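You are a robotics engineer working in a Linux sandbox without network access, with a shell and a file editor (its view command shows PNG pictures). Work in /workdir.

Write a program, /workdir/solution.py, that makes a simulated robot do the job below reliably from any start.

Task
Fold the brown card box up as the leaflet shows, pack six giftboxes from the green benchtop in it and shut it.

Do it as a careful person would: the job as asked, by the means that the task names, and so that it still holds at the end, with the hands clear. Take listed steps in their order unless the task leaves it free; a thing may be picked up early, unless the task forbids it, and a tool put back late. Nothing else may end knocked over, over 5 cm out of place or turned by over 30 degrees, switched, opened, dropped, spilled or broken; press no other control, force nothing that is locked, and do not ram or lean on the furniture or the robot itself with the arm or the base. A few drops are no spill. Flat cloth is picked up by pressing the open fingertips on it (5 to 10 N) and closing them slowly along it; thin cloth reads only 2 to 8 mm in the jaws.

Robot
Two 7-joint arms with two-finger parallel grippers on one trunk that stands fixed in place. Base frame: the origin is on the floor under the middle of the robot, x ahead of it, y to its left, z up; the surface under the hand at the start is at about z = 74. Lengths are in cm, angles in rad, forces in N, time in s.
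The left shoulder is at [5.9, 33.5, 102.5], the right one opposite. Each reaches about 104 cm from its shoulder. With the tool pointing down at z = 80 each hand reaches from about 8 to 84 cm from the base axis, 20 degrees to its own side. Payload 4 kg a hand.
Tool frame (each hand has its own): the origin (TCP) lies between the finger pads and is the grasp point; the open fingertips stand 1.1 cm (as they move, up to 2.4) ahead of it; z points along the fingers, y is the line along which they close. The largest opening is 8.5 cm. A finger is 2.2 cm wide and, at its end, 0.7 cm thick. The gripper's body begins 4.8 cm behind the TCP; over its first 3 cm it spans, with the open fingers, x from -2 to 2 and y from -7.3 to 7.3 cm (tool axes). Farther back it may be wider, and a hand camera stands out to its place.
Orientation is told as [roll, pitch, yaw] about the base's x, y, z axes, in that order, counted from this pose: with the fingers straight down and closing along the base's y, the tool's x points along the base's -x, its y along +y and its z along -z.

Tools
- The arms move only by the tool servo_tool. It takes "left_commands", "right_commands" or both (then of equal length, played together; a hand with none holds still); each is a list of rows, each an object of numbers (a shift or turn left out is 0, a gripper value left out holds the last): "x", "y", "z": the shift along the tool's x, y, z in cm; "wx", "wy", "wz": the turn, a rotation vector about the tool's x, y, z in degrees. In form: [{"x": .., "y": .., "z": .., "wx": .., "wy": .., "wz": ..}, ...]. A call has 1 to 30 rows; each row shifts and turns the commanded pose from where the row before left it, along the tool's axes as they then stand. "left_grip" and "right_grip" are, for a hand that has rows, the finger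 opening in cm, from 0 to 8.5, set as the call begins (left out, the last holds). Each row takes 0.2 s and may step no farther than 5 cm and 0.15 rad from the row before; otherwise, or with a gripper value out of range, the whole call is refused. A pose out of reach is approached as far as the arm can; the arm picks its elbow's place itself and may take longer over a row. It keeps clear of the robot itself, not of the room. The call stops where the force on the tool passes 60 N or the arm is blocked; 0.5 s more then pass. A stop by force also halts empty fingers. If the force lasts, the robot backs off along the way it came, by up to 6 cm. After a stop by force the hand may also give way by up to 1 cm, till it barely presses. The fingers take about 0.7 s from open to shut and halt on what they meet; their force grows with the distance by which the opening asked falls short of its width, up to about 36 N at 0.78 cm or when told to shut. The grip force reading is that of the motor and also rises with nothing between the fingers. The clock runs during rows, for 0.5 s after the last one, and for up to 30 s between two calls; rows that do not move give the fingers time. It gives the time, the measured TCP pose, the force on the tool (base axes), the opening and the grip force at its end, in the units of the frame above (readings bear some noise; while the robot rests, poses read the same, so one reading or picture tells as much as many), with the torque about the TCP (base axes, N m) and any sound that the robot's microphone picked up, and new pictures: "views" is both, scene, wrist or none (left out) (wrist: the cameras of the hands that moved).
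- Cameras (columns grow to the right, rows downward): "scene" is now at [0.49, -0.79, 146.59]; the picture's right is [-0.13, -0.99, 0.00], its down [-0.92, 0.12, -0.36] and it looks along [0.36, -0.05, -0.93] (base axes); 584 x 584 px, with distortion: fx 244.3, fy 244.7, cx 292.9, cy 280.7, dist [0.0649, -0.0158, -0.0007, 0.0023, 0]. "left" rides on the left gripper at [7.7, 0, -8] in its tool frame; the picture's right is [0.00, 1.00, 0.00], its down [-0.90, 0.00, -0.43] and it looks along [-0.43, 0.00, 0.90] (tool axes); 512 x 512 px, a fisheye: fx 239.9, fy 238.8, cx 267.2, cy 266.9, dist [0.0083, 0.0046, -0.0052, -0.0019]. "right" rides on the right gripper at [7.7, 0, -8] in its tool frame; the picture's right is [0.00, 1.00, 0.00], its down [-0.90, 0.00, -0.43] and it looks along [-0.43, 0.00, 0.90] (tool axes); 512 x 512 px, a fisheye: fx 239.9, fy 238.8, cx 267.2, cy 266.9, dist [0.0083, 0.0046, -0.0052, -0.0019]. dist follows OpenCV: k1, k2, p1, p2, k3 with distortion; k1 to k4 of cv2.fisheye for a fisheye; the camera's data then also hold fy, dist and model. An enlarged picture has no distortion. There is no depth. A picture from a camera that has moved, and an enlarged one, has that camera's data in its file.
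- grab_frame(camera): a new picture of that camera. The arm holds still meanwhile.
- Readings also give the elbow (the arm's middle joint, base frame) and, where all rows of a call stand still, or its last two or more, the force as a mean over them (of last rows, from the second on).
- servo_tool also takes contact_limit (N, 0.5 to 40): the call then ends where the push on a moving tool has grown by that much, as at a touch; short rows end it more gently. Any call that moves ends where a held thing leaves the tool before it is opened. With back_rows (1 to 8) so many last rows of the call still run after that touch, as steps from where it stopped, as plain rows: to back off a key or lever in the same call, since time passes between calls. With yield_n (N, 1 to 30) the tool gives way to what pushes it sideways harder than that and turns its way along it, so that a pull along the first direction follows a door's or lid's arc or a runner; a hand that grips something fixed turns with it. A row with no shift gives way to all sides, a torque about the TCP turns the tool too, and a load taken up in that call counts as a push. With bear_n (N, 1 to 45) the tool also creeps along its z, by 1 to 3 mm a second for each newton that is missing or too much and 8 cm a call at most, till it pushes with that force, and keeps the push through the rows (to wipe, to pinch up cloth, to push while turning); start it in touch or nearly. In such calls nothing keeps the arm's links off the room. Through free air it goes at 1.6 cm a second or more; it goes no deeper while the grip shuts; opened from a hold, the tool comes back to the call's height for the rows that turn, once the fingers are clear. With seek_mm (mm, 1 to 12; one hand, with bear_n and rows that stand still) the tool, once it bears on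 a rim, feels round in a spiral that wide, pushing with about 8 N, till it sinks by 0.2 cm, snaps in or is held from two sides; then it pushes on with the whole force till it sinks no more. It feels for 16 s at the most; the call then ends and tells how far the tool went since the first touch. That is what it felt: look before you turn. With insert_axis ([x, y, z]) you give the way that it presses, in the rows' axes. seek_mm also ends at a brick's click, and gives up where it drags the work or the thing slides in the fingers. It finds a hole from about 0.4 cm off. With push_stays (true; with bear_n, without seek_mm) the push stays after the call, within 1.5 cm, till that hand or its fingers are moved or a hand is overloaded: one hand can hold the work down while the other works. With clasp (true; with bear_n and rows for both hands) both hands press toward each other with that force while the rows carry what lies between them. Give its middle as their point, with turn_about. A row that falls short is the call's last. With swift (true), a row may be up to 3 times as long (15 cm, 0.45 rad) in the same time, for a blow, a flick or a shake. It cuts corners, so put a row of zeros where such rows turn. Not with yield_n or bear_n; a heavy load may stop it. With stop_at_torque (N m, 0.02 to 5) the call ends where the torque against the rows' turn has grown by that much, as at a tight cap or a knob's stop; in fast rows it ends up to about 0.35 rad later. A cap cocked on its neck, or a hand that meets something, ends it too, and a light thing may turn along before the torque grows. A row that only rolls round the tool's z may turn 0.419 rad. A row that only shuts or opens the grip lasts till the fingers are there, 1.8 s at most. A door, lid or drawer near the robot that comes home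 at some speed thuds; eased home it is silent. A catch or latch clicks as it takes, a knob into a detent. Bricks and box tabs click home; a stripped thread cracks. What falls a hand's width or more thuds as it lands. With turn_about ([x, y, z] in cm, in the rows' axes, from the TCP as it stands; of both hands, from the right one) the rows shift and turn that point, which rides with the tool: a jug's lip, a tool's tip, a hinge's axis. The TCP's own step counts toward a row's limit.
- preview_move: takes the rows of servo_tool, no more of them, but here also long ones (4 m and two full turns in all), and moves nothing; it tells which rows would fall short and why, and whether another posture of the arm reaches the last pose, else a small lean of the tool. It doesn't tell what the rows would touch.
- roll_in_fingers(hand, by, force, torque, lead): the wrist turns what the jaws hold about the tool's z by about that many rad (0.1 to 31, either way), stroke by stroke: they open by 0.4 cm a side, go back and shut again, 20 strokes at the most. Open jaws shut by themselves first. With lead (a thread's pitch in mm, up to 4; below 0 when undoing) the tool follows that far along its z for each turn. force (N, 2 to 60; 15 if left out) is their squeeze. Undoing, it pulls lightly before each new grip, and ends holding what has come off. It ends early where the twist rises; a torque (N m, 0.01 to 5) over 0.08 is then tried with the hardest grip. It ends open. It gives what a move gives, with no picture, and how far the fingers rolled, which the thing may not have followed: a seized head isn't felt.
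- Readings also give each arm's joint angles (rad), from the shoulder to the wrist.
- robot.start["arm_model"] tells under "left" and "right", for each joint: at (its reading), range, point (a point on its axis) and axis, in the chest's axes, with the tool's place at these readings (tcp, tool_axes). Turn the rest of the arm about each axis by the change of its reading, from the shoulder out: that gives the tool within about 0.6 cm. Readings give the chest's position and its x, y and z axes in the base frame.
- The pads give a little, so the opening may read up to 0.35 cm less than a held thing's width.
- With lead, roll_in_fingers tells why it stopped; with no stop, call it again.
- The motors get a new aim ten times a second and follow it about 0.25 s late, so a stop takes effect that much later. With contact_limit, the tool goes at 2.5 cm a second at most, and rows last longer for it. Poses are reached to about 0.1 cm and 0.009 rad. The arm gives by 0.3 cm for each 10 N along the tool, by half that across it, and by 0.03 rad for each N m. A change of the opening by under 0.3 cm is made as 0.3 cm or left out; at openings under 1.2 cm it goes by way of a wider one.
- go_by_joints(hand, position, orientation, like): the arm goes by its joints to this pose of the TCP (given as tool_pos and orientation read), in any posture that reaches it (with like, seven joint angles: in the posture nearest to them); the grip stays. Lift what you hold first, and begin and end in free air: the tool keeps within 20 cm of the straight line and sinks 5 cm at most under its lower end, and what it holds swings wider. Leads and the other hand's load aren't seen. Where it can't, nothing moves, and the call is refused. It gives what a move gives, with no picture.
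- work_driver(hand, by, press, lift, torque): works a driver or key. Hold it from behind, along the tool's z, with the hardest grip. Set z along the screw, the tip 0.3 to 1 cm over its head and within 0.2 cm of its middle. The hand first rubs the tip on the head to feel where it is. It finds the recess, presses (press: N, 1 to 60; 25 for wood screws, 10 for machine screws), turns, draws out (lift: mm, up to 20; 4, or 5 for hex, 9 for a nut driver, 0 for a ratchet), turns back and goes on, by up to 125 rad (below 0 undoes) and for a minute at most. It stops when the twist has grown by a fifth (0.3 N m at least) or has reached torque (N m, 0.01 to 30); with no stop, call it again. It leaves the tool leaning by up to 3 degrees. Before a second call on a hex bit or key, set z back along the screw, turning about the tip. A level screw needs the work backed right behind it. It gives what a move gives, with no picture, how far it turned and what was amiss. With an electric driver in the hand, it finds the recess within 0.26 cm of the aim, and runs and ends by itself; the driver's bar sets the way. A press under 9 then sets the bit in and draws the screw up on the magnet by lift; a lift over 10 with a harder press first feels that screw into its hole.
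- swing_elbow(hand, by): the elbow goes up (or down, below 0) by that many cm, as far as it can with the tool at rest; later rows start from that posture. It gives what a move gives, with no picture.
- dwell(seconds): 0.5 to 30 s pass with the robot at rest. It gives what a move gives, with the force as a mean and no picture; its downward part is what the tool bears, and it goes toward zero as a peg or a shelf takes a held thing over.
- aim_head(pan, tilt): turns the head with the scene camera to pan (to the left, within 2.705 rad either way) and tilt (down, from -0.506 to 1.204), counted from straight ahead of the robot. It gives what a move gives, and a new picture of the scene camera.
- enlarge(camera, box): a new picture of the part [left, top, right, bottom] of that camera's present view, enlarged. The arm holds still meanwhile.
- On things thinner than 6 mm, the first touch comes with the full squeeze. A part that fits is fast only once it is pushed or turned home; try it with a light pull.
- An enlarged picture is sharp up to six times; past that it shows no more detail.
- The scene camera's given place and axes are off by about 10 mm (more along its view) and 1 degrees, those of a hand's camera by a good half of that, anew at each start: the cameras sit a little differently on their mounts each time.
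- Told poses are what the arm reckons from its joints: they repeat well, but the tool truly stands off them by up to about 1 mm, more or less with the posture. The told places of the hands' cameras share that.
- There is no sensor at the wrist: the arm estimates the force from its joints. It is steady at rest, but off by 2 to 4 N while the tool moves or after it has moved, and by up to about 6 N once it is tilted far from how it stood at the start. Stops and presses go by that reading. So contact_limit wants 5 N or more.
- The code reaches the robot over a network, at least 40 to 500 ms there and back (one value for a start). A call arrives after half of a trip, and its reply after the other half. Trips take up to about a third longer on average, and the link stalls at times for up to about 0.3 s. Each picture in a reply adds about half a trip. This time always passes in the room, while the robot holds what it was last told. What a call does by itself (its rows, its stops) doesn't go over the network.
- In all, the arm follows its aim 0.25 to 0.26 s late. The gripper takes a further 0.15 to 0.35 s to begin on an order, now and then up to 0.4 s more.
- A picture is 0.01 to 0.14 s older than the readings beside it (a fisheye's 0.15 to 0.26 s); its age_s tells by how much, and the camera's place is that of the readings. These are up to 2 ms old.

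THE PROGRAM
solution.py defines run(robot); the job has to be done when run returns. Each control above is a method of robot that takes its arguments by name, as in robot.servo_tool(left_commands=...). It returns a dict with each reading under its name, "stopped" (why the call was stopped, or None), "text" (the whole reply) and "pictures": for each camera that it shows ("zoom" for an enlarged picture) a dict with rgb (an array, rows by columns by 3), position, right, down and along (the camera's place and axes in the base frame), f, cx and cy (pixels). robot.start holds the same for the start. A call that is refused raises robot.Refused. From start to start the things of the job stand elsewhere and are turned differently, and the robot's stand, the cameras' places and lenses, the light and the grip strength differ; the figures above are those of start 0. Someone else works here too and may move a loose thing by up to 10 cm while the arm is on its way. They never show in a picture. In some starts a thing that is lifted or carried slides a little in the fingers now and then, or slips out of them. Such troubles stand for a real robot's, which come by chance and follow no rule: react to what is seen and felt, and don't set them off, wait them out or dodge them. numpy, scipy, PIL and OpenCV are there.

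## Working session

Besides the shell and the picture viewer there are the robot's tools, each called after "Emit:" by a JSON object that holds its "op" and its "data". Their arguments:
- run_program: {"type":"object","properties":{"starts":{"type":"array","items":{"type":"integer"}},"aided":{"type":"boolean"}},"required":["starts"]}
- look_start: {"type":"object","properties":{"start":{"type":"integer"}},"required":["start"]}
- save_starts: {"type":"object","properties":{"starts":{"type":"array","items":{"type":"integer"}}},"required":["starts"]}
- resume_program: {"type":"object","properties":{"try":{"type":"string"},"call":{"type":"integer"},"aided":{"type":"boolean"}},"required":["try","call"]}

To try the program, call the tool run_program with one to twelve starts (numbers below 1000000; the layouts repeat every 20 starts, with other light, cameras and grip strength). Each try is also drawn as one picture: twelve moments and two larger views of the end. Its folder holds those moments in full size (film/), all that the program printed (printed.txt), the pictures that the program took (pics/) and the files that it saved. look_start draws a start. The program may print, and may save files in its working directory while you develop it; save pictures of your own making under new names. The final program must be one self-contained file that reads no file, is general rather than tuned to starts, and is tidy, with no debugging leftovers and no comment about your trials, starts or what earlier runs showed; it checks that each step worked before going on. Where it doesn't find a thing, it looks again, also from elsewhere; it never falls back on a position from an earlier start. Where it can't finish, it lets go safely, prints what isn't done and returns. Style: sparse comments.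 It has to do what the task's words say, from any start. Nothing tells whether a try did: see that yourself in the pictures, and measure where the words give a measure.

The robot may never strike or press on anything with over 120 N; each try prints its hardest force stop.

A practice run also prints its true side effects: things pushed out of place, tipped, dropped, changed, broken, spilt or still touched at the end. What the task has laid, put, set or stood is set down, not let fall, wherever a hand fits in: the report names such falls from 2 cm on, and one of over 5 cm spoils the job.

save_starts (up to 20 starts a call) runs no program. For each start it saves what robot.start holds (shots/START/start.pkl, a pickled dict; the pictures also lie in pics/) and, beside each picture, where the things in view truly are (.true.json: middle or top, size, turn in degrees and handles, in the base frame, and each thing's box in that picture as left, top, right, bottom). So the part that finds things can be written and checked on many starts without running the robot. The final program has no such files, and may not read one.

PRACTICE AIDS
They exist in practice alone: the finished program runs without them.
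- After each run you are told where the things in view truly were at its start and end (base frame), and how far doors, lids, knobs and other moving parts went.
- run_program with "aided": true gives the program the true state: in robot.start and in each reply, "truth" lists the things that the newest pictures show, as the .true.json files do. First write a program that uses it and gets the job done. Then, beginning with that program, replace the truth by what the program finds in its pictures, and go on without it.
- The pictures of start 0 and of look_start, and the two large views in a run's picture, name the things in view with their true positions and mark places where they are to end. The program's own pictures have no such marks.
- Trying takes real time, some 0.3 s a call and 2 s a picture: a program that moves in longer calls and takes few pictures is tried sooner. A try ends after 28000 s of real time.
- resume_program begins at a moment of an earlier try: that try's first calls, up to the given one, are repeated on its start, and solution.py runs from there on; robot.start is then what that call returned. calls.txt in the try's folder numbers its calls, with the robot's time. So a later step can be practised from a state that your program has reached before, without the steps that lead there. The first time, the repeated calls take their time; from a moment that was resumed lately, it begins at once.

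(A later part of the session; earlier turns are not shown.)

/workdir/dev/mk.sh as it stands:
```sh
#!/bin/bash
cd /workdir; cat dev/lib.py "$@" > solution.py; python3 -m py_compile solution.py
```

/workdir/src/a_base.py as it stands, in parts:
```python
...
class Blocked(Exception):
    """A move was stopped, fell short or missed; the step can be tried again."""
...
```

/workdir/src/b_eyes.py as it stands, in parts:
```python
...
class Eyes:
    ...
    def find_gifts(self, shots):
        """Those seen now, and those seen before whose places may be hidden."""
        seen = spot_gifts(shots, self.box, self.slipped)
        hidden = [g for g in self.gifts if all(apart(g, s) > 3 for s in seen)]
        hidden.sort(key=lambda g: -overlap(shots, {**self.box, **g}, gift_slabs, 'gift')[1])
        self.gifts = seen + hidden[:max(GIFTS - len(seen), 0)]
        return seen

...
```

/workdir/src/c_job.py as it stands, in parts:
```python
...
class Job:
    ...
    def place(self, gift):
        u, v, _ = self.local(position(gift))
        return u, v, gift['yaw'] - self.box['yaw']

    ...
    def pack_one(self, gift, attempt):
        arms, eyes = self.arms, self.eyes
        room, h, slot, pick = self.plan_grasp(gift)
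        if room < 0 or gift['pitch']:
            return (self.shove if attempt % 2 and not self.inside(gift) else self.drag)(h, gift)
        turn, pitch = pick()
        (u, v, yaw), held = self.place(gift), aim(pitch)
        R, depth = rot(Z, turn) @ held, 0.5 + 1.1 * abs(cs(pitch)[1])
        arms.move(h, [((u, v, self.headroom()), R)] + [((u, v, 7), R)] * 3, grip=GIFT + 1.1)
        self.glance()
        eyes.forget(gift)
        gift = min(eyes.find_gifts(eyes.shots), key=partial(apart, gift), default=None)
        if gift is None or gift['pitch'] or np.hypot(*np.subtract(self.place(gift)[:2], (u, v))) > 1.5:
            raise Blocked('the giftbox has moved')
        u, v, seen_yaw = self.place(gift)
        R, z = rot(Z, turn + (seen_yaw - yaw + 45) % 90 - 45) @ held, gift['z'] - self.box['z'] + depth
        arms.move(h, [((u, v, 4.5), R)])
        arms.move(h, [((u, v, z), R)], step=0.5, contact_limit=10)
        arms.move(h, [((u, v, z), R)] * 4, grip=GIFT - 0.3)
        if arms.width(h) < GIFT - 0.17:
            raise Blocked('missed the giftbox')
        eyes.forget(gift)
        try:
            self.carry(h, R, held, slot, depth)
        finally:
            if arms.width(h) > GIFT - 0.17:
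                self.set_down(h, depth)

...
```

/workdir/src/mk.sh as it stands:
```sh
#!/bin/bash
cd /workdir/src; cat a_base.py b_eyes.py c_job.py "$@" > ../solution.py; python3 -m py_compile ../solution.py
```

Emit:
{"op": "run_program", "data": {"starts": [19,10,17,1,16,9], "aided": true}}

```text
start 19: the program ran to its end; ended at 932 s after 417 calls; force stops 0; side effects: none; picture: runs/079_start19/film.png
truly, at the start (base frame, cm): brown card box middle [35.1, -9.0, 74.1], turned -103.0 degrees; giftbox middle [24.9, 11.6, 74.8], turned -61.0 degrees; brown card box inside top [35.2, -9.1, 74.3], turned -103.0 degrees; giftbox middle [40.9, -28.8, 74.8], turned -102.0 degrees; giftbox middle [33.0, 11.1, 74.8], turned -58.0 degrees; giftbox middle [34.2, -36.1, 74.8], turned -103.0 degrees; giftbox middle [43.6, 10.9, 74.8], turned -55.0 degrees; giftbox middle [26.5, -27.2, 74.8], turned -48.0 degrees; yellow earring card middle [48.5, -53.4, 77.5], turned -90.0 degrees; yellow earring card middle [42.7, -53.4, 77.5], turned -90.0 degrees; red earring card middle [48.5, -60.0, 77.5], turned -90.0 degrees; green earring card middle [36.9, -53.4, 77.5], turned -90.0 degrees; green earring card middle [42.7, -60.0, 77.5], turned -90.0 degrees; card holder middle [43.0, -60.0, 74.8], turned -90.0 degrees; brown card box left lid wing middle [55.0, -2.1, 74.1], turned to 0.0 degrees (shut 90.0, open 0.0); red earring card middle [36.9, -60.0, 77.5], turned -90.0 degrees
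truly, at the end (base frame, cm): brown card box inside top [34.6, -8.5, 74.3], turned -105.0 degrees; brown card box right lid wing middle [32.5, -17.8, 76.3], turned to 94.3 degrees (shut 90.0, open 0.0); brown card box right side middle [31.8, -18.3, 76.1], turned to 90.1 degrees (shut 90.0, open 0.0); brown card box left lid wing middle [37.4, 0.7, 76.3], turned to 94.0 degrees (shut 90.0, open 0.0); brown card box left side middle [37.1, 1.4, 76.1], turned to 89.7 degrees (shut 90.0, open 0.0); brown card box lid middle [35.1, -8.6, 77.8], turned to 95.5 degrees (shut 90.0, open 0.0); brown card box back wall middle [41.5, -10.3, 76.1], turned to 87.0 degrees (shut 90.0, open 0.0); brown card box wall top middle [27.8, -6.7, 78.0], turned to 93.8 degrees (shut 90.0, open 0.0); brown card box lid flap middle [28.6, -6.9, 75.9], turned to 83.9 degrees (shut 90.0, open 0.0); brown card box inner wall middle [28.2, -6.8, 76.1], turned to 85.2 degrees (shut 90.0, open 0.0); brown card box front wall middle [27.5, -6.6, 76.1], turned to 89.2 degrees (shut 90.0, open 0.0); green earring card middle [36.9, -53.4, 77.5], turned -90.0 degrees; yellow earring card middle [42.7, -53.4, 77.5], turned -90.0 degrees; yellow earring card middle [48.5, -53.4, 77.5], turned -90.0 degrees; red earring card middle [36.9, -60.0, 77.5], turned -90.0 degrees; green earring card middle [42.7, -60.0, 77.5], turned -90.0 degrees
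truly, parts that move: brown card box left lid wing turns from 90 (shut) to 0 (open) degrees: 0 at the start, 0 to 158.7 on the way, 94 at the end; brown card box left back ear turns from 90 (shut) to 0 (open) degrees: 0 at the start, -46.7 to 149.5 on the way, 89.3 at the end; brown card box right back ear turns from 90 (shut) to 0 (open) degrees: 0 at the start, -32.9 to 151.9 on the way, 89.3 at the end; brown card box right side turns from 90 (shut) to 0 (open) degrees: 0 at the start, 0 to 147.5 on the way, 90.1 at the end; brown card box right lid wing turns from 90 (shut) to 0 (open) degrees: 0 at the start, 0 to 159.1 on the way, 94.3 at the end; brown card box left side turns from 90 (shut) to 0 (open) degrees: 0 at the start, 0 to 150.9 on the way, 89.7 at the end; brown card box back wall turns from 90 (shut) to 0 (open) degrees: -0 at the start, -0.5 to 90.6 on the way, 87 at the end; brown card box right front ear turns from 90 (shut) to 0 (open) degrees: 0 at the start, -33 to 152 on the way, 89.5 at the end

start 10: the program ran to its end; ended at 806 s after 401 calls; force stops 0; side effects: none; picture: runs/079_start10/film.png
truly, at the start (base frame, cm): brown card box middle [35.6, -7.8, 74.1], turned -80.0 degrees; giftbox middle [55.7, 16.6, 74.8], turned -110.0 degrees; brown card box inside top [35.8, -7.8, 74.3], turned -80.0 degrees; giftbox middle [36.1, 17.5, 74.8], turned -108.0 degrees; giftbox middle [46.0, -29.6, 74.8], turned -122.0 degrees; giftbox middle [24.4, 9.0, 74.8], turned -95.0 degrees; giftbox middle [37.5, -28.8, 74.8], turned -106.0 degrees; giftbox middle [29.2, -29.6, 74.8], turned -102.0 degrees; brown card box right back ear middle [46.7, -18.0, 74.1], turned to 0.0 degrees (shut 90.0, open 0.0);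 brown card box right side middle [37.8, -19.7, 74.1], turned to 0.0 degrees (shut 90.0, open 0.0); yellow earring card middle [48.5, -48.4, 77.5], turned -90.0 degrees; yellow earring card middle [42.7, -48.4, 77.5], turned -90.0 degrees; brown card box left back ear middle [42.3, 5.7, 74.1], turned to 0.0 degrees (shut 90.0, open 0.0); brown card box left lid wing middle [51.3, 6.4, 74.1], turned to 0.0 degrees (shut 90.0, open 0.0); green earring card middle [36.9, -48.4, 77.5], turned -90.0 degrees; brown card box right lid wing middle [55.3, -15.5, 74.1], turned to 0.0 degrees (shut 90.0, open 0.0)
truly, at the end (base frame, cm): brown card box middle [35.0, -7.5, 74.1], turned -81.0 degrees; brown card box inside top [35.1, -7.5, 74.3], turned -81.0 degrees; brown card box right lid wing middle [37.0, -16.9, 76.4], turned to 95.2 degrees (shut 90.0, open 0.0); brown card box right side middle [36.6, -17.5, 76.1], turned to 89.9 degrees (shut 90.0, open 0.0); brown card box left lid wing middle [33.9, 2.0, 76.4], turned to 94.0 degrees (shut 90.0, open 0.0); brown card box left side middle [33.3, 2.5, 76.1], turned to 89.7 degrees (shut 90.0, open 0.0); brown card box lid middle [35.7, -7.4, 77.8], turned to 95.1 degrees (shut 90.0, open 0.0); brown card box back wall middle [42.1, -6.3, 76.1], turned to 86.9 degrees (shut 90.0, open 0.0); brown card box wall top middle [28.2, -8.6, 78.0], turned to 94.0 degrees (shut 90.0, open 0.0); brown card box lid flap middle [29.0, -8.5, 76.0], turned to 84.3 degrees (shut 90.0, open 0.0); brown card box inner wall middle [28.6, -8.5, 76.1], turned to 84.9 degrees (shut 90.0, open 0.0); brown card box front wall middle [27.9, -8.7, 76.1], turned to 89.2 degrees (shut 90.0, open 0.0); yellow earring card middle [42.7, -48.4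, 77.5], turned -90.0 degrees; green earring card middle [36.9, -48.4, 77.5], turned -90.0 degrees; yellow earring card middle [48.5, -48.4, 77.5], turned -90.0 degrees; green earring card middle [42.7, -55.0, 77.5], turned -90.0 degrees
truly, parts that move: brown card box right back ear turns from 90 (shut) to 0 (open) degrees: 0 at the start, -53.5 to 151.8 on the way, 89.3 at the end; brown card box right side turns from 90 (shut) to 0 (open) degrees: 0 at the start, 0 to 152.7 on the way, 89.9 at the end; brown card box left back ear turns from 90 (shut) to 0 (open) degrees: 0 at the start, -40.2 to 151.7 on the way, 89.3 at the end; brown card box left lid wing turns from 90 (shut) to 0 (open) degrees: 0 at the start, 0 to 158 on the way, 94 at the end; brown card box right lid wing turns from 90 (shut) to 0 (open) degrees: 0 at the start, 0 to 160.1 on the way, 95.2 at the end; brown card box left side turns from 90 (shut) to 0 (open) degrees: 0 at the start, 0 to 149.3 on the way, 89.7 at the end; brown card box back wall turns from 90 (shut) to 0 (open) degrees: -0 at the start, -0.5 to 90.6 on the way, 86.9 at the end; brown card box lid turns from 90 (shut) to 0 (open) degrees: 0 at the start, -0.6 to 95.1 on the way, 95.1 at the end

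start 17: the program ran to its end; ended at 844 s after 407 calls; force stops 0; side effects: none; picture: runs/079_start17/film.png
truly, at the start (base frame, cm): brown card box middle [38.5, 0.0, 74.1], turned -100.0 degrees; giftbox middle [25.5, -17.4, 74.8], turned -93.0 degrees; brown card box inside top [38.7, 0.0, 74.3], turned -100.0 degrees; giftbox middle [33.0, 20.2, 74.8], turned -71.0 degrees; giftbox middle [36.3, -23.7, 74.8], turned -76.0 degrees; giftbox middle [53.0, -20.1, 74.8], turned -112.0 degrees; giftbox middle [58.6, 15.6, 74.8], turned -103.0 degrees; giftbox middle [24.3, 18.4, 74.8], turned -115.0 degrees; brown card box left back ear middle [49.5, 10.4, 74.1], turned to 0.0 degrees (shut 90.0, open 0.0); brown card box left side middle [40.6, 12.0, 74.1], turned to 0.0 degrees (shut 90.0, open 0.0); brown card box left lid wing middle [58.1, 7.9, 74.1], turned to 0.0 degrees (shut 90.0, open 0.0); brown card box right back ear middle [45.3, -13.4, 74.1], turned to 0.0 degrees (shut 90.0, open 0.0); brown card box right lid wing middle [54.3, -14.0, 74.1], turned to 0.0 degrees (shut 90.0, open 0.0); yellow earring card middle [48.5, -43.4, 77.5], turned -90.0 degrees; brown card box left front ear middle [31.5, 13.5, 74.1], turned to 0.0 degrees (shut 90.0, open 0.0); yellow earring card middle [42.7, -43.4, 77.5], turned -90.0 degrees
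truly, at the end (base frame, cm): brown card box inside top [38.1, -0.1, 74.3], turned -99.0 degrees; brown card box left lid wing middle [39.9, 9.3, 76.4], turned to 94.1 degrees (shut 90.0, open 0.0); brown card box left side middle [39.5, 10.0, 76.1], turned to 89.7 degrees (shut 90.0, open 0.0); brown card box right lid wing middle [36.9, -9.6, 76.4], turned to 94.7 degrees (shut 90.0, open 0.0); brown card box right side middle [36.3, -10.1, 76.1], turned to 89.9 degrees (shut 90.0, open 0.0); brown card box lid middle [38.6, -0.2, 77.9], turned to 94.7 degrees (shut 90.0, open 0.0); brown card box back wall middle [45.1, -1.2, 76.1], turned to 86.9 degrees (shut 90.0, open 0.0); brown card box wall top middle [31.1, 1.0, 78.0], turned to 93.8 degrees (shut 90.0, open 0.0); brown card box lid flap middle [31.9, 0.9, 76.1], turned to 84.6 degrees (shut 90.0, open 0.0); brown card box inner wall middle [31.5, 0.9, 76.1], turned to 85.1 degrees (shut 90.0, open 0.0); brown card box front wall middle [30.8, 1.0, 76.1], turned to 89.2 degrees (shut 90.0, open 0.0); green earring card middle [36.9, -43.4, 77.5], turned -90.0 degrees; yellow earring card middle [42.7, -43.4, 77.5], turned -90.0 degrees; yellow earring card middle [48.5, -43.4, 77.5], turned -90.0 degrees; red earring card middle [36.9, -50.0, 77.5], turned -90.0 degrees; green earring card middle [42.7, -50.0, 77.5], turned -90.0 degrees
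truly, parts that move: brown card box left back ear turns from 90 (shut) to 0 (open) degrees: 0 at the start, -45.6 to 154.3 on the way, 89.3 at the end; brown card box left side turns from 90 (shut) to 0 (open) degrees: 0 at the start, 0 to 150.6 on the way, 89.7 at the end; brown card box left lid wing turns from 90 (shut) to 0 (open) degrees: 0 at the start, 0 to 158.4 on the way, 94.1 at the end; brown card box right back ear turns from 90 (shut) to 0 (open) degrees: 0 at the start, -36.2 to 151.9 on the way, 89.3 at the end; brown card box right lid wing turns from 90 (shut) to 0 (open) degrees: 0 at the start, 0 to 159.3 on the way, 94.7 at the end; brown card box left front ear turns from 90 (shut) to 0 (open) degrees: 0 at the start, -45.6 to 157.6 on the way, 89.5 at the end; brown card box right side turns from 90 (shut) to 0 (open) degrees: 0 at the start, 0 to 148.3 on the way, 89.9 at the end; brown card box back wall turns from 90 (shut) to 0 (open) degrees: -0 at the start, -0.6 to 90.6 on the way, 86.9 at the end

start 1: the program ran to its end; ended at 987 s after 457 calls; force stops 0; side effects: none; picture: runs/079_start1/film.png
truly, at the start (base frame, cm): brown card box middle [38.3, -2.6, 74.1], turned -74.0 degrees; giftbox middle [48.8, 20.1, 74.8], turned -81.0 degrees; brown card box inside top [38.5, -2.6, 74.3], turned -74.0 degrees; giftbox middle [42.3, -32.3, 74.8], turned -53.0 degrees; giftbox middle [49.8, -19.8, 74.8], turned -105.0 degrees; giftbox middle [24.5, -25.0, 74.8], turned -63.0 degrees; giftbox middle [30.3, 20.3, 74.8], turned -69.0 degrees; giftbox middle [37.0, 19.7, 74.8], turned -82.0 degrees; brown card box left lid wing middle [52.5, 13.1, 74.1], turned to 0.0 degrees (shut 90.0, open 0.0);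 brown card box left back ear middle [43.7, 11.5, 74.1], turned to 0.0 degrees (shut 90.0, open 0.0); brown card box lid middle [55.4, 2.3, 74.1], turned to 0.0 degrees (shut 90.0, open 0.0); brown card box lid flap middle [63.2, 4.6, 74.1], turned to 0.0 degrees (shut 90.0, open 0.0); brown card box back wall middle [47.1, -0.1, 74.1], turned to -0.0 degrees (shut 90.0, open 0.0); brown card box left side middle [35.0, 9.0, 74.1], turned to 0.0 degrees (shut 90.0, open 0.0); brown card box right back ear middle [50.4, -11.7, 74.1], turned to 0.0 degrees (shut 90.0, open 0.0); brown card box right side middle [41.7, -14.3, 74.1], turned to 0.0 degrees (shut 90.0, open 0.0)
truly, at the end (base frame, cm): brown card box inside top [37.9, -2.6, 74.3], turned -75.0 degrees; brown card box right lid wing middle [40.8, -11.7, 76.3], turned to 95.2 degrees (shut 90.0, open 0.0); brown card box right side middle [40.4, -12.4, 76.1], turned to 90.3 degrees (shut 90.0, open 0.0); brown card box left lid wing middle [35.7, 6.7, 76.3], turned to 94.1 degrees (shut 90.0, open 0.0); brown card box left side middle [35.0, 7.2, 76.1], turned to 89.7 degrees (shut 90.0, open 0.0); brown card box lid middle [38.4, -2.5, 77.7], turned to 95.8 degrees (shut 90.0, open 0.0); brown card box back wall middle [44.7, -0.7, 76.1], turned to 87.0 degrees (shut 90.0, open 0.0); brown card box wall top middle [31.1, -4.5, 78.0], turned to 94.7 degrees (shut 90.0, open 0.0); brown card box lid flap middle [31.9, -4.2, 75.9], turned to 83.5 degrees (shut 90.0, open 0.0); brown card box inner wall middle [31.5, -4.4, 76.1], turned to 84.3 degrees (shut 90.0, open 0.0); brown card box front wall middle [30.8, -4.6, 76.1], turned to 89.3 degrees (shut 90.0, open 0.0); yellow earring card middle [48.5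, -48.4, 77.5], turned -90.0 degrees; yellow earring card middle [42.7, -48.4, 77.5], turned -90.0 degrees; green earring card middle [36.9, -48.4, 77.5], turned -90.0 degrees; leaflet middle [78.2, 0.2, 87.3], turned -89.0 degrees; red earring card middle [48.5, -55.0, 77.5], turned -90.0 degrees
truly, parts that move: brown card box left lid wing turns from 90 (shut) to 0 (open) degrees: 0 at the start, 0 to 158.8 on the way, 94.1 at the end; brown card box left back ear turns from 90 (shut) to 0 (open) degrees: 0 at the start, -53.5 to 152.1 on the way, 89.3 at the end; brown card box lid turns from 90 (shut) to 0 (open) degrees: 0 at the start, -0.6 to 95.8 on the way, 95.8 at the end; brown card box lid flap turns from 90 (shut) to 0 (open) degrees: 0 at the start, 0 to 121.9 on the way, 83.5 at the end; brown card box back wall turns from 90 (shut) to 0 (open) degrees: -0 at the start, -0.6 to 90.6 on the way, 87 at the end; brown card box left side turns from 90 (shut) to 0 (open) degrees: 0 at the start, 0 to 152.8 on the way, 89.7 at the end; brown card box right back ear turns from 90 (shut) to 0 (open) degrees: 0 at the start, -39.1 to 153 on the way, 89.3 at the end; brown card box right side turns from 90 (shut) to 0 (open) degrees: 0 at the start, 0 to 149 on the way, 90.3 at the end

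start 16: the program ran to its end; ended at 914 s after 523 calls; force stops 0; side effects: none; picture: runs/079_start16/film.png
truly, at the start (base frame, cm): brown card box middle [38.1, 6.0, 74.1], turned -101.0 degrees; giftbox middle [28.3, -11.8, 74.8], turned -94.0 degrees; brown card box inside top [38.3, 5.9, 74.3], turned -101.0 degrees; giftbox middle [46.2, -16.3, 74.8], turned -72.0 degrees; giftbox middle [26.5, 32.0, 74.8], turned -82.0 degrees; giftbox middle [34.8, 29.2, 74.8], turned -80.0 degrees; giftbox middle [37.0, -14.2, 74.8], turned -82.0 degrees; giftbox middle [40.4, 35.7, 74.8], turned -106.0 degrees; brown card box right back ear middle [44.8, -7.6, 74.1], turned to 0.0 degrees (shut 90.0, open 0.0); brown card box right lid wing middle [53.7, -8.3, 74.1], turned to 0.0 degrees (shut 90.0, open 0.0); brown card box left side middle [40.3, 17.9, 74.1], turned to 0.0 degrees (shut 90.0, open 0.0); brown card box left back ear middle [49.2, 16.2, 74.1], turned to 0.0 degrees (shut 90.0, open 0.0); brown card box right side middle [35.9, -5.9, 74.1], turned to 0.0 degrees (shut 90.0, open 0.0); brown card box back wall middle [47.1, 4.3, 74.1], turned to -0.0 degrees (shut 90.0, open 0.0); brown card box left front ear middle [31.2, 19.5, 74.1], turned to 0.0 degrees (shut 90.0, open 0.0); brown card box lid middle [55.5, 2.7, 74.1], turned to 0.0 degrees (shut 90.0, open 0.0)
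truly, at the end (base frame, cm): brown card box inside top [37.2, 4.9, 74.3], turned -99.0 degrees; brown card box left lid wing middle [39.0, 14.3, 76.4], turned to 94.5 degrees (shut 90.0, open 0.0); brown card box left side middle [38.6, 14.9, 76.1], turned to 89.6 degrees (shut 90.0, open 0.0); brown card box right lid wing middle [36.0, -4.6, 76.4], turned to 95.1 degrees (shut 90.0, open 0.0); brown card box right side middle [35.4, -5.1, 76.1], turned to 90.0 degrees (shut 90.0, open 0.0); brown card box lid middle [37.7, 4.8, 77.9], turned to 94.6 degrees (shut 90.0, open 0.0); brown card box back wall middle [44.2, 3.8, 76.1], turned to 86.9 degrees (shut 90.0, open 0.0); brown card box wall top middle [30.2, 6.0, 78.0], turned to 93.2 degrees (shut 90.0, open 0.0); brown card box lid flap middle [31.1, 5.8, 76.2], turned to 84.8 degrees (shut 90.0, open 0.0); brown card box inner wall middle [30.6, 5.9, 76.1], turned to 85.7 degrees (shut 90.0, open 0.0); brown card box front wall middle [29.9, 6.0, 76.1], turned to 89.2 degrees (shut 90.0, open 0.0); green earring card middle [36.8, -33.4, 77.5], turned -90.0 degrees; yellow earring card middle [42.6, -33.4, 77.5], turned -90.0 degrees; yellow earring card middle [48.4, -33.4, 77.5], turned -90.0 degrees; red earring card middle [36.8, -40.0, 77.5], turned -90.0 degrees; green earring card middle [42.6, -40.0, 77.5], turned -90.0 degrees
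truly, parts that move: brown card box right back ear turns from 90 (shut) to 0 (open) degrees: 0 at the start, -38.7 to 154.3 on the way, 89.3 at the end; brown card box right lid wing turns from 90 (shut) to 0 (open) degrees: 0 at the start, 0 to 160.1 on the way, 95.1 at the end; brown card box left side turns from 90 (shut) to 0 (open) degrees: 0 at the start, 0 to 150 on the way, 89.6 at the end; brown card box left back ear turns from 90 (shut) to 0 (open) degrees: 0 at the start, -43.2 to 151.5 on the way, 89.2 at the end; brown card box right side turns from 90 (shut) to 0 (open) degrees: 0 at the start, 0 to 148.9 on the way, 90 at the end; brown card box back wall turns from 90 (shut) to 0 (open) degrees: -0 at the start, -0.5 to 90.6 on the way, 86.9 at the end; brown card box left front ear turns from 90 (shut) to 0 (open) degrees: 0 at the start, -43.2 to 154.6 on the way, 89.5 at the end; brown card box lid turns from 90 (shut) to 0 (open) degrees: 0 at the start, -0.6 to 94.6 on the way, 94.6 at the end

start 9: the program ran to its end; ended at 1482 s after 688 calls; force stops 0; side effects: none; picture: runs/079_start9/film.png
truly, at the start (base frame, cm): brown card box middle [55.6, 6.5, 74.1], turned -94.0 degrees; giftbox middle [68.6, -12.1, 74.8], turned -89.0 degrees; brown card box inside top [55.8, 6.5, 74.3], turned -94.0 degrees; giftbox middle [53.2, 30.7, 74.8], turned -97.0 degrees; giftbox middle [38.5, 25.6, 74.8], turned -114.0 degrees; giftbox middle [43.2, -17.2, 74.8], turned -99.0 degrees; giftbox middle [55.2, -16.3, 74.8], turned -98.0 degrees; giftbox middle [65.4, 30.1, 74.8], turned -76.0 degrees; brown card box right side middle [54.8, -5.6, 74.1], turned to 0.0 degrees (shut 90.0, open 0.0); brown card box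 right front ear middle [45.6, -4.9, 74.1], turned to 0.0 degrees (shut 90.0, open 0.0); brown card box right back ear middle [63.9, -6.1, 74.1], turned to 0.0 degrees (shut 90.0, open 0.0); brown card box left front ear middle [47.2, 19.2, 74.1], turned to 0.0 degrees (shut 90.0, open 0.0); green earring card middle [51.8, -38.4, 77.5], turned -90.0 degrees; yellow earring card middle [57.6, -38.4, 77.5], turned -90.0 degrees; brown card box left side middle [56.4, 18.6, 74.1], turned to 0.0 degrees (shut 90.0, open 0.0); yellow earring card middle [63.4, -38.4, 77.5], turned -90.0 degrees
truly, at the end (base frame, cm): brown card box inside top [48.2, 6.4, 74.3], turned -94.0 degrees; brown card box left lid wing middle [49.3, 16.0, 76.3], turned to 93.8 degrees (shut 90.0, open 0.0); brown card box left side middle [48.8, 16.6, 76.1], turned to 89.6 degrees (shut 90.0, open 0.0); brown card box right lid wing middle [47.9, -3.2, 76.3], turned to 94.5 degrees (shut 90.0, open 0.0); brown card box right side middle [47.3, -3.7, 76.1], turned to 90.0 degrees (shut 90.0, open 0.0); brown card box lid middle [48.7, 6.4, 77.8], turned to 95.5 degrees (shut 90.0, open 0.0); brown card box back wall middle [55.3, 5.9, 76.1], turned to 87.0 degrees (shut 90.0, open 0.0); brown card box wall top middle [41.2, 6.9, 78.1], turned to 90.3 degrees (shut 90.0, open 0.0); brown card box lid flap middle [42.0, 6.9, 75.9], turned to 83.9 degrees (shut 90.0, open 0.0); brown card box inner wall middle [41.6, 6.9, 76.1], turned to 88.7 degrees (shut 90.0, open 0.0); brown card box front wall middle [40.9, 7.0, 76.1], turned to 89.2 degrees (shut 90.0, open 0.0); green earring card middle [51.8, -38.4, 77.5], turned -90.0 degrees; yellow earring card middle [57.6, -38.4, 77.5], turned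 -90.0 degrees; yellow earring card middle [63.4, -38.4, 77.5], turned -90.0 degrees; red earring card middle [51.9, -45.0, 77.5], turned -90.0 degrees; green earring card middle [57.7, -45.0, 77.5], turned -90.0 degrees
truly, parts that move: brown card box right side turns from 90 (shut) to 0 (open) degrees: 0 at the start, 0 to 149.6 on the way, 90 at the end; brown card box right front ear turns from 90 (shut) to 0 (open) degrees: 0 at the start, -41.8 to 154.3 on the way, 89.5 at the end; brown card box right back ear turns from 90 (shut) to 0 (open) degrees: 0 at the start, -41.8 to 151.5 on the way, 89.3 at the end; brown card box left front ear turns from 90 (shut) to 0 (open) degrees: 0 at the start, -31.5 to 153.8 on the way, 89.5 at the end; brown card box left side turns from 90 (shut) to 0 (open) degrees: 0 at the start, 0 to 147.2 on the way, 89.6 at the end; brown card box left back ear turns from 90 (shut) to 0 (open) degrees: 0 at the start, -31.4 to 150.6 on the way, 89.3 at the end; brown card box left lid wing turns from 90 (shut) to 0 (open) degrees: 0 at the start, 0 to 158.2 on the way, 93.8 at the end; brown card box right lid wing turns from 90 (shut) to 0 (open) degrees: 0 at the start, 0 to 159.4 on the way, 94.5 at the end
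```

```bash
cd /workdir; for s in 19 10 17 1 16 9; do f=runs/079_start$s/log.txt; echo "$s: $(grep -E '^-- step' $f | awk '{printf "%s ", $6}') tangles $(grep -c TANGLE $f) drags $(grep -c '^!   drag' $f) shoves $(grep -c '^!   shove' $f) retreats $(grep -c RETREAT $f) $(grep DONE $f | cut -c1-20)"; done; for s in 9 16; do echo == $s; sed -n '/-- step 12/,/-- step 13/p' runs/079_start$s/log.txt | grep '^!' | grep -v "as much as was asked" | sed -E 's/ slot \(.*//; s/\[[0-9]+\] //; s/^! *//; s/ +/ /g' | cut -c1-70 | head -64 | tr '\n' '|'; echo; done
```

```text
19: 0 26 48 68 90 110 124 157 171 191 211 223 241 388  tangles 2 drags 0 shoves 0 retreats 3 !DONE 417 calls 1122
10: 0 24 46 66 86 106 120 153 167 189 209 221 237 372  tangles 2 drags 0 shoves 0 retreats 2 !DONE 401 calls 1070
17: 0 24 44 66 86 106 120 153 171 191 213 225 241 376  tangles 2 drags 0 shoves 0 retreats 2 !DONE 407 calls 1062
1: 0 24 46 68 88 110 124 157 171 191 213 225 241 428  tangles 2 drags 2 shoves 1 retreats 4 !DONE 457 calls 1209
16: 0 24 44 66 86 106 120 154 168 188 210 222 238 494  tangles 2 drags 2 shoves 0 retreats 6 !DONE 523 calls 1231
9: 0 24 44 64 84 104 118 151 165 185 205 217 233 659  tangles 2 drags 0 shoves 1 retreats 11 !DONE 688 calls 1717
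== 9
TANGLE 1 (13.7 25.1 0.0)|RETREAT ['pack:1203', 'pack_one:1153', 'x_carry:1490'] tangle|gifts seen 4 known 5 true 6 1.1@(15 26 -1)|odd (13.6 25.3 2.5) t0|TANGLE -1 (-0.8 -24.4 0.0)|RETREAT ['pack:1203', 'pack_one:1153', 'x_carry:1490'] tangle|gifts seen 4 known 5 true 6 1.1@(15 26 0)|odd (13.6 25.3 2.5) t0 (-0.3 -24.1 2.0) t38|odd (2.2 0.2 2.8) t0 (-0.4 -24.1 2.0) t38|gift (2 0 274) p0 z1.8 room 0.5|RETREAT ['pack:1203', 'pack_one:1147'] stopped in row 8 (left hand): t|odd (2.4 0.1 2.8) t0 (-0.3 -24.1 2.0) t38|gifts seen 6 known 6 true 6 1.3@(2 1 -2)|odd (2.4 0.0 2.8) t0 (-0.3 -24.1 2.0) t38|gift (2 0 274) p0 z1.8 room 0.5|RETREAT ['pack:1203', 'pack_one:1147'] stopped in row 8 (left hand): t|odd (2.4 -0.0 2.8) t0 (-0.2 -24.1 2.0) t38|gift (3 0 95) p0 z1.8 room 0.5|odd (3.0 -0.1 2.8) t0 (-0.2 -24.1 2.0) t38|gift (3 -0 5) p0 z1.8 room 0.5|gifts seen 2 known 5 true 6 1.1@(3 -1 -3)|RETREAT ['pack:1203', 'pack_one:1147'] stopped in row 8 (right hand): |odd (3.0 0.0 2.8) t0 (-0.2 -24.1 2.0) t38|gift (3 -0 5) p0 z1.8 room 0.5|gifts seen 2 known 5 true 6 1.2@(3 -1 -3)|RETREAT ['pack:1203', 'pack_one:1147'] stopped in row 8 (right hand): |odd (3.1 0.0 2.8) t0 (-0.2 -24.1 2.0) t38|gift (3 -0 5) p0 z1.8 room 0.5|gifts seen 2 known 5 true 6 1.2@(3 -1 -3)|RETREAT ['pack:1203', 'pack_one:1147'] stopped in row 8 (right hand): |odd (3.2 0.0 2.8) t0 (-0.1 -24.1 2.0) t38|gift (3 -0 5) p0 z1.8 room 0.5|gifts seen 2 known 5 true 6 1.2@(3 -1 -3)|RETREAT ['pack:1203', 'pack_one:1147'] stopped in row 8 (right hand): |odd (3.2 0.0 2.8) t0 (-0.1 -24.1 2.0) t38|gift (3 0 5) p0 z1.8 room 0.5|RETREAT ['pack:1203', 'pack_one:1147'] stopped in row 8 (left hand): t|odd (3.2 0.0 2.8) t0 (-0.1 -24.1 2.0) t38|gift (3 0 350) p0 z1.8 room 0.5|odd (3.0 0.0 2.8) t0 (-0.1 -24.1 2.0) t38|gift (3 -0 95) p0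 z1.8 room 0.5|gifts seen 2 known 5 true 6 1.2@(3 -1 -4)|RETREAT ['pack:1203', 'pack_one:1147'] stopped in row 8 (right hand): |odd (3.1 0.0 2.8) t0 (-0.1 -24.1 2.0) t38|gift (3 0 5) p0 z1.8 room 0.5|RETREAT ['pack:1203', 'pack_one:1147'] stopped in row 8 (left hand): t|odd (4.0 0.2 2.8) t0 (-0.1 -24.1 2.0) t38|gifts seen 5 known 5 true 6 1.0@(-0 -25 4)|gifts seen 3 known 5 true 6 1.2@(3 -1 -2)|odd (4.1 0.2 2.8) t0 (-0.1 -24.1 2.0) t38|gifts seen 5 known 5 true 6 1.2@(3 -1 -2)|gift (3 -1 -2) p0 z0.2 room 0.5|odd (-0.1 -24.1 2.0) t38|gift (-3 -24 -4) p0 z0.0 room -0.2|shove -1|gift (4 0 14) p0 z0.2 room 0.3|
== 16
TANGLE -1 (11.2 -20.2 0.0)|RETREAT ['pack:1203', 'pack_one:1153', 'x_carry:1490'] tangle|odd (11.2 -20.2 2.5) t0|gifts seen 4 known 5 true 6 1.0@(12 -21 15)|gifts seen 5 known 5 true 6 1.1@(12 -21 17)|TANGLE 1 (-3.9 24.4 0.0)|RETREAT ['pack:1203', 'pack_one:1153', 'x_carry:1490'] tangle|odd (11.2 -20.2 2.5) t0 (-3.5 24.3 1.9) t24|gifts seen 5 known 5 true 6 1.1@(12 -21 14)|gifts seen 5 known 5 true 6 1.2@(12 -21 18)|gifts seen 5 known 5 true 6 1.0@(-7 -25 6)|odd (-3.3 0.0 2.8) t0 (-3.5 24.3 1.9) t24|gifts seen 6 known 6 true 6 2.8@(-6 1 10)|gift (-6 1 10) p0 z0.2 room -0.2|drag 1|odd (-3.3 0.0 2.8) t0 (-3.4 24.4 1.9) t24|odd (-3.3 0.0 2.8) t0 (-3.3 24.4 1.9) t24|gift (-3 0 10) p0 z1.8 room 0.5|odd (-3.4 24.4 1.9) t24|odd (-3.4 24.4 1.9) t24|gift (-3 25 2) p0 z0.0 room 0.2|gift (-3 6 1) p0 z0.2 room 0.0|RETREAT ['pack:1203', 'pack_one:1147'] stopped in row 8 (left hand): t|gift (-3 6 2) p0 z0.2 room 0.1|RETREAT ['pack:1203', 'pack_one:1147'] stopped in row 8 (left hand): t|gift (-3 6 2) p0 z0.2 room 0.0|RETREAT ['pack:1203', 'pack_one:1147'] stopped in row 8 (left hand): t|gift (-3 6 1) p0 z0.2 room 0.0|RETREAT ['pack:1203', 'pack_one:1147'] stopped in row 8 (left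 hand): t|gift (-3 6 1) p0 z0.2 room -0.2|drag 1|
```

```bash
cd /workdir && python3 - <<'EOF'
p = 'src/c_job.py'
s = open(p).read()
def sub(a, b):
    global s
    assert s.count(a) == 1, a
    s = s.replace(a, b)
sub("        if room < 0 or gift['pitch']:\n", "        if room < (0.3 if attempt % 3 == 2 else 0) or gift['pitch']:\n")
sub("""        gift = min(eyes.find_gifts(eyes.shots), key=partial(apart, gift), default=None)
        if gift is None or gift['pitch'] or np.hypot(*np.subtract(self.place(gift)[:2], (u, v))) > 1.5:
            raise Blocked('the giftbox has moved')
        u, v, seen_yaw = self.place(gift)
""", """        seen = min(eyes.find_gifts(eyes.shots), key=partial(apart, gift), default=None)
        if seen is None or seen['pitch'] or np.hypot(*np.subtract(self.place(seen)[:2], (u, v))) > 1.5:
            raise Blocked('the giftbox has moved')
        # From straight above, a giftbox that lies on another can pass for one on the floor.
        gift = gift if attempt % 2 and gift['z'] > seen['z'] + 1 else seen
        u, v, seen_yaw = self.place(gift)
""")
open(p, 'w').write(s)
EOF
sed -n '/def pack_one/,/def carry/p' src/c_job.py; src/mk.sh dbg.py x_exp.py && echo built
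```

```text
    def pack_one(self, gift, attempt):
        arms, eyes = self.arms, self.eyes
        room, h, slot, pick = self.plan_grasp(gift)
        if room < (0.3 if attempt % 3 == 2 else 0) or gift['pitch']:
            return (self.shove if attempt % 2 and not self.inside(gift) else self.drag)(h, gift)
        turn, pitch = pick()
        (u, v, yaw), held = self.place(gift), aim(pitch)
        R, depth = rot(Z, turn) @ held, 0.5 + 1.1 * abs(cs(pitch)[1])
        arms.move(h, [((u, v, self.headroom()), R)] + [((u, v, 7), R)] * 3, grip=GIFT + 1.1)
        self.glance()
        eyes.forget(gift)
        seen = min(eyes.find_gifts(eyes.shots), key=partial(apart, gift), default=None)
        if seen is None or seen['pitch'] or np.hypot(*np.subtract(self.place(seen)[:2], (u, v))) > 1.5:
            raise Blocked('the giftbox has moved')
        # From straight above, a giftbox that lies on another can pass for one on the floor.
        gift = gift if attempt % 2 and gift['z'] > seen['z'] + 1 else seen
        u, v, seen_yaw = self.place(gift)
        R, z = rot(Z, turn + (seen_yaw - yaw + 45) % 90 - 45) @ held, gift['z'] - self.box['z'] + depth
        arms.move(h, [((u, v, 4.5), R)])
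        arms.move(h, [((u, v, z), R)], step=0.5, contact_limit=10)
        arms.move(h, [((u, v, z), R)] * 4, grip=GIFT - 0.3)
        if arms.width(h) < GIFT - 0.17:
            raise Blocked('missed the giftbox')
        eyes.forget(gift)
        try:
            self.carry(h, R, held, slot, depth)
        finally:
            if arms.width(h) > GIFT - 0.17:
                self.set_down(h, depth)

    def carry(self, h, R, held, slot, depth):
built
```

Emit:
{"op": "run_program", "data": {"starts": [9,16], "aided": true}}

```text
start 9: the program ran to its end; ended at 1378 s after 638 calls; force stops 0; side effects: none; picture: runs/080_start9/film.png
truly, at the start (base frame, cm): brown card box middle [55.6, 6.5, 74.1], turned -94.0 degrees; giftbox middle [68.6, -12.1, 74.8], turned -89.0 degrees; brown card box inside top [55.8, 6.5, 74.3], turned -94.0 degrees; giftbox middle [53.2, 30.7, 74.8], turned -97.0 degrees; giftbox middle [38.5, 25.6, 74.8], turned -114.0 degrees; giftbox middle [43.2, -17.2, 74.8], turned -99.0 degrees; giftbox middle [55.2, -16.3, 74.8], turned -98.0 degrees; giftbox middle [65.4, 30.1, 74.8], turned -76.0 degrees; brown card box right side middle [54.8, -5.6, 74.1], turned to 0.0 degrees (shut 90.0, open 0.0); brown card box right front ear middle [45.6, -4.9, 74.1], turned to 0.0 degrees (shut 90.0, open 0.0); brown card box right back ear middle [63.9, -6.1, 74.1], turned to 0.0 degrees (shut 90.0, open 0.0); brown card box left front ear middle [47.2, 19.2, 74.1], turned to 0.0 degrees (shut 90.0, open 0.0); green earring card middle [51.8, -38.4, 77.5], turned -90.0 degrees; yellow earring card middle [57.6, -38.4, 77.5], turned -90.0 degrees; brown card box left side middle [56.4, 18.6, 74.1], turned to 0.0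 degrees (shut 90.0, open 0.0); yellow earring card middle [63.4, -38.4, 77.5], turned -90.0 degrees
truly, at the end (base frame, cm): brown card box inside top [47.4, 7.4, 74.3], turned -93.0 degrees; brown card box left lid wing middle [48.2, 16.9, 76.4], turned to 93.7 degrees (shut 90.0, open 0.0); brown card box left side middle [47.8, 17.5, 76.1], turned to 89.8 degrees (shut 90.0, open 0.0); brown card box right lid wing middle [47.2, -2.2, 76.4], turned to 94.1 degrees (shut 90.0, open 0.0); brown card box right side middle [46.6, -2.8, 76.1], turned to 89.7 degrees (shut 90.0, open 0.0); brown card box lid middle [47.9, 7.3, 77.9], turned to 94.5 degrees (shut 90.0, open 0.0); brown card box back wall middle [54.5, 7.0, 76.1], turned to 86.9 degrees (shut 90.0, open 0.0); brown card box wall top middle [40.4, 7.8, 78.1], turned to 90.6 degrees (shut 90.0, open 0.0); brown card box lid flap middle [41.2, 7.7, 76.2], turned to 84.8 degrees (shut 90.0, open 0.0); brown card box inner wall middle [40.8, 7.7, 76.1], turned to 88.4 degrees (shut 90.0, open 0.0); brown card box front wall middle [40.0, 7.8, 76.1], turned to 89.2 degrees (shut 90.0, open 0.0); green earring card middle [51.8, -38.4, 77.5], turned -90.0 degrees; yellow earring card middle [57.6, -38.4, 77.5], turned -90.0 degrees; yellow earring card middle [63.4, -38.4, 77.5], turned -90.0 degrees; red earring card middle [51.9, -45.0, 77.5], turned -90.0 degrees; green earring card middle [57.7, -45.0, 77.5], turned -90.0 degrees
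truly, parts that move: brown card box right side turns from 90 (shut) to 0 (open) degrees: 0 at the start, 0 to 148.9 on the way, 89.7 at the end; brown card box right front ear turns from 90 (shut) to 0 (open) degrees: 0 at the start, -38.7 to 153.7 on the way, 89.5 at the end; brown card box right back ear turns from 90 (shut) to 0 (open) degrees: 0 at the start, -38.7 to 151.2 on the way, 89.3 at the end; brown card box left front ear turns from 90 (shut) to 0 (open) degrees: 0 at the start, -34.3 to 153.8 on the way, 89.5 at the end; brown card box left side turns from 90 (shut) to 0 (open) degrees: 0 at the start, 0 to 147.8 on the way, 89.8 at the end; brown card box left back ear turns from 90 (shut) to 0 (open) degrees: 0 at the start, -34.2 to 151.6 on the way, 89.3 at the end; brown card box left lid wing turns from 90 (shut) to 0 (open) degrees: 0 at the start, 0 to 157.4 on the way, 93.7 at the end; brown card box right lid wing turns from 90 (shut) to 0 (open) degrees: 0 at the start, 0 to 158.1 on the way, 94.1 at the end

start 16: the program ran to its end; ended at 966 s after 629 calls; force stops 0; side effects: none; picture: runs/080_start16/film.png
truly, at the start (base frame, cm): brown card box middle [38.1, 6.0, 74.1], turned -101.0 degrees; giftbox middle [28.3, -11.8, 74.8], turned -94.0 degrees; brown card box inside top [38.3, 5.9, 74.3], turned -101.0 degrees; giftbox middle [46.2, -16.3, 74.8], turned -72.0 degrees; giftbox middle [26.5, 32.0, 74.8], turned -82.0 degrees; giftbox middle [34.8, 29.2, 74.8], turned -80.0 degrees; giftbox middle [37.0, -14.2, 74.8], turned -82.0 degrees; giftbox middle [40.4, 35.7, 74.8], turned -106.0 degrees; brown card box right back ear middle [44.8, -7.6, 74.1], turned to 0.0 degrees (shut 90.0,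 open 0.0); brown card box right lid wing middle [53.7, -8.3, 74.1], turned to 0.0 degrees (shut 90.0, open 0.0); brown card box left side middle [40.3, 17.9, 74.1], turned to 0.0 degrees (shut 90.0, open 0.0); brown card box left back ear middle [49.2, 16.2, 74.1], turned to 0.0 degrees (shut 90.0, open 0.0); brown card box right side middle [35.9, -5.9, 74.1], turned to 0.0 degrees (shut 90.0, open 0.0); brown card box back wall middle [47.1, 4.3, 74.1], turned to -0.0 degrees (shut 90.0, open 0.0); brown card box left front ear middle [31.2, 19.5, 74.1], turned to 0.0 degrees (shut 90.0, open 0.0); brown card box lid middle [55.5, 2.7, 74.1], turned to 0.0 degrees (shut 90.0, open 0.0)
truly, at the end (base frame, cm): brown card box middle [37.4, 5.8, 74.1], turned -100.0 degrees; giftbox middle [37.4, -14.2, 76.1], turned -44.0 degrees; brown card box inside top [37.6, 5.8, 74.3], turned -100.0 degrees; giftbox middle [41.8, 10.7, 75.1], turned -100.0 degrees; giftbox middle [35.1, 6.1, 75.1], turned -100.0 degrees; giftbox middle [39.2, -0.7, 75.1], turned -101.0 degrees; giftbox middle [40.4, 5.0, 75.1], turned -100.0 degrees; giftbox middle [36.1, 12.1, 75.1], turned -100.0 degrees; brown card box right lid wing middle [50.3, -6.3, 81.9], turned to 94.9 degrees (shut 90.0, open 0.0); brown card box left lid wing middle [53.7, 12.6, 81.9], turned to 95.3 degrees (shut 90.0, open 0.0); brown card box right back ear middle [42.8, -3.2, 76.1], turned to 88.1 degrees (shut 90.0, open 0.0); brown card box left back ear middle [45.7, 12.4, 76.1], turned to 86.8 degrees (shut 90.0, open 0.0); brown card box right side middle [35.6, -4.2, 76.1], turned to 90.1 degrees (shut 90.0, open 0.0); brown card box left side middle [39.2, 15.8, 76.1], turned to 89.5 degrees (shut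 90.0, open 0.0); brown card box lid middle [52.7, 3.0, 80.6], turned to -0.6 degrees (shut 90.0, open 0.0); brown card box lid flap middle [57.4, 2.2, 86.2], turned to 68.3 degrees (shut 90.0, open 0.0)
truly, parts that move: brown card box right back ear turns from 90 (shut) to 0 (open) degrees: 0 at the start, -43.2 to 153.1 on the way, 88.1 at the end; brown card box right lid wing turns from 90 (shut) to 0 (open) degrees: 0 at the start, 0 to 159.5 on the way, 94.9 at the end; brown card box left side turns from 90 (shut) to 0 (open) degrees: 0 at the start, 0 to 151.2 on the way, 89.5 at the end; brown card box left back ear turns from 90 (shut) to 0 (open) degrees: 0 at the start, -48 to 151.2 on the way, 86.8 at the end; brown card box right side turns from 90 (shut) to 0 (open) degrees: 0 at the start, 0 to 150 on the way, 90.1 at the end; brown card box back wall turns from 90 (shut) to 0 (open) degrees: -0 at the start, -0.5 to 45.9 on the way, 38.2 at the end; brown card box left front ear turns from 90 (shut) to 0 (open) degrees: 0 at the start, -48.1 to 155.1 on the way, 89.5 at the end; brown card box lid turns from 90 (shut) to 0 (open) degrees: 0 at the start, -0.6 to 1.4 on the way, -0.6 at the end
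```

```bash
cd /workdir; src/mk.sh && cp solution.py dev/final_v3.py && echo "clean v3 built"; for s in 9 16; do f=$(ls -d runs/0*_start$s | tail -1)/log.txt; echo "== $f $(grep -E 'DONE|CRASH' $f | cut -c1-150)"; sed -n '/-- step 12/,/-- step 13/p' $f | grep '^!' | grep -vE "as much as was asked|gifts seen" | sed -E 's/ slot \(.*//; s/\[[0-9]+\] //; s/^! *//; s/ +/ /g' | cut -c1-56 | head -40 | tr '\n' '|'; echo; done
```

```text
clean v3 built
== runs/080_start9/log.txt !DONE 638 calls 1499s S:90/90 EF:90/90 EB:89/89 F:89/91/88 B:87/94/85 W:94/94
TANGLE 1 (13.8 25.2 0.0)|RETREAT ['pack:1205', 'pack_one:1155', 'x_carry:1492'] t|odd (13.6 25.3 2.5) t0|TANGLE -1 (-0.0 -23.5 0.0)|RETREAT ['pack:1205', 'pack_one:1155', 'x_carry:1492'] t|odd (13.6 25.3 2.5) t0 (0.7 -23.6 1.7) t26|odd (13.6 25.3 2.5) t0|odd (13.6 25.2 2.5) t0|RETREAT ['pack:1205', 'pack_one:1149'] stopped in row 8 |odd (13.7 25.1 2.5) t0|odd (2.2 0.0 2.8) t0|gift (2 -0 4) p0 z1.8 room -0.0|drag -1|odd (2.9 0.5 2.8) t0|odd (2.9 -0.1 2.8) t0|gift (-3 -0 3) p0 z0.2 room 0.5|odd (2.9 -0.1 2.8) t0|gift (4 -0 79) p0 z1.8 room -0.0|drag -1|odd (2.2 -0.5 2.8) t0|gift (3 -1 4) p0 z1.8 room -0.5|drag -1|odd (2.9 0.0 2.8) t0|gift (3 -0 154) p0 z1.8 room -0.1|drag -1|odd (3.2 0.8 2.8) t0|gift (3 1 4) p0 z1.8 room -0.1|drag 1|odd (3.2 -0.0 2.8) t0|gift (4 -0 79) p0 z1.8 room 0.3|gift (4 0 16) p0 z0.2 room 0.3|
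== runs/080_start16/log.txt !CRASH ['ensure:1324', 'pack:1213'] GiveUp('only 5 giftboxes are in the box')
TANGLE -1 (-3.7 -18.7 0.0)|RETREAT ['pack:1205', 'pack_one:1155', 'x_carry:1492'] t|odd (-1.4 -17.8 2.2) t90|gift (-1 -18 10) p65 z1.4 room 0.5|shove -1|odd (3.5 -19.6 2.2) t90|RETREAT ['pack:1205', 'pack_one:1143'] the giftbox has m|odd (3.6 -19.6 2.2) t90|TANGLE 1 (-4.7 24.2 0.0)|RETREAT ['pack:1205', 'pack_one:1155', 'x_carry:1492'] t|odd (3.5 -19.6 2.2) t90 (-4.0 23.7 2.1) t28|odd (3.5 -19.6 2.2) t90 (-4.0 23.7 2.1) t28|RETREAT ['pack:1205', 'pack_one:1143'] the giftbox has m|odd (3.6 -19.6 2.2) t90 (-4.0 23.7 2.1) t28|RETREAT ['pack:1205', 'pack_one:1143'] the giftbox has m|odd (3.6 -19.6 2.2) t90 (-4.0 23.7 2.1) t28|RETREAT ['pack:1205', 'pack_one:1143'] the giftbox has m|odd (3.6 -19.6 2.2) t90 (-4.0 23.7 2.1) t28|odd (3.5 -19.6 2.2) t90 (-4.0 23.7 2.1) t28|RETREAT ['pack:1205', 'pack_one:1143'] the giftbox has m|odd (3.6 -19.6 2.2) t90 (-4.0 23.7 2.1) t28|RETREAT ['pack:1205', 'pack_one:1143'] the giftbox has m|odd (3.5 -19.6 2.2) t90 (-4.0 23.7 2.1) t28|RETREAT ['pack:1205', 'pack_one:1143'] the giftbox has m|odd (3.5 -19.6 2.2) t90 (-4.0 23.7 2.1) t28|odd (3.5 -19.6 2.2) t90 (-4.0 23.7 2.1) t28|RETREAT ['pack:1205', 'pack_one:1143'] the giftbox has m|odd (3.6 -19.6 2.2) t90 (-4.0 23.7 2.1) t28|RETREAT ['pack:1205', 'pack_one:1143'] the giftbox has m|odd (3.6 -19.6 2.2) t90 (-3.9 23.7 2.1) t28|RETREAT ['pack:1205', 'pack_one:1143'] the giftbox has m|odd (3.6 -19.6 2.2) t90 (-4.0 23.7 2.1) t28|gift (-4 24 -6) p0 z0.0 room -0.7|shove 1|odd (3.5 -19.6 2.2) t90|odd (3.6 -19.6 2.2) t90|RETREAT ['pack:1205', 'pack_one:1143'] the giftbox has m|odd (3.6 -19.6 2.2) t90|RETREAT ['pack:1205', 'pack_one:1143'] the giftbox has m|odd (3.6 -19.6 2.2) t90|
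```

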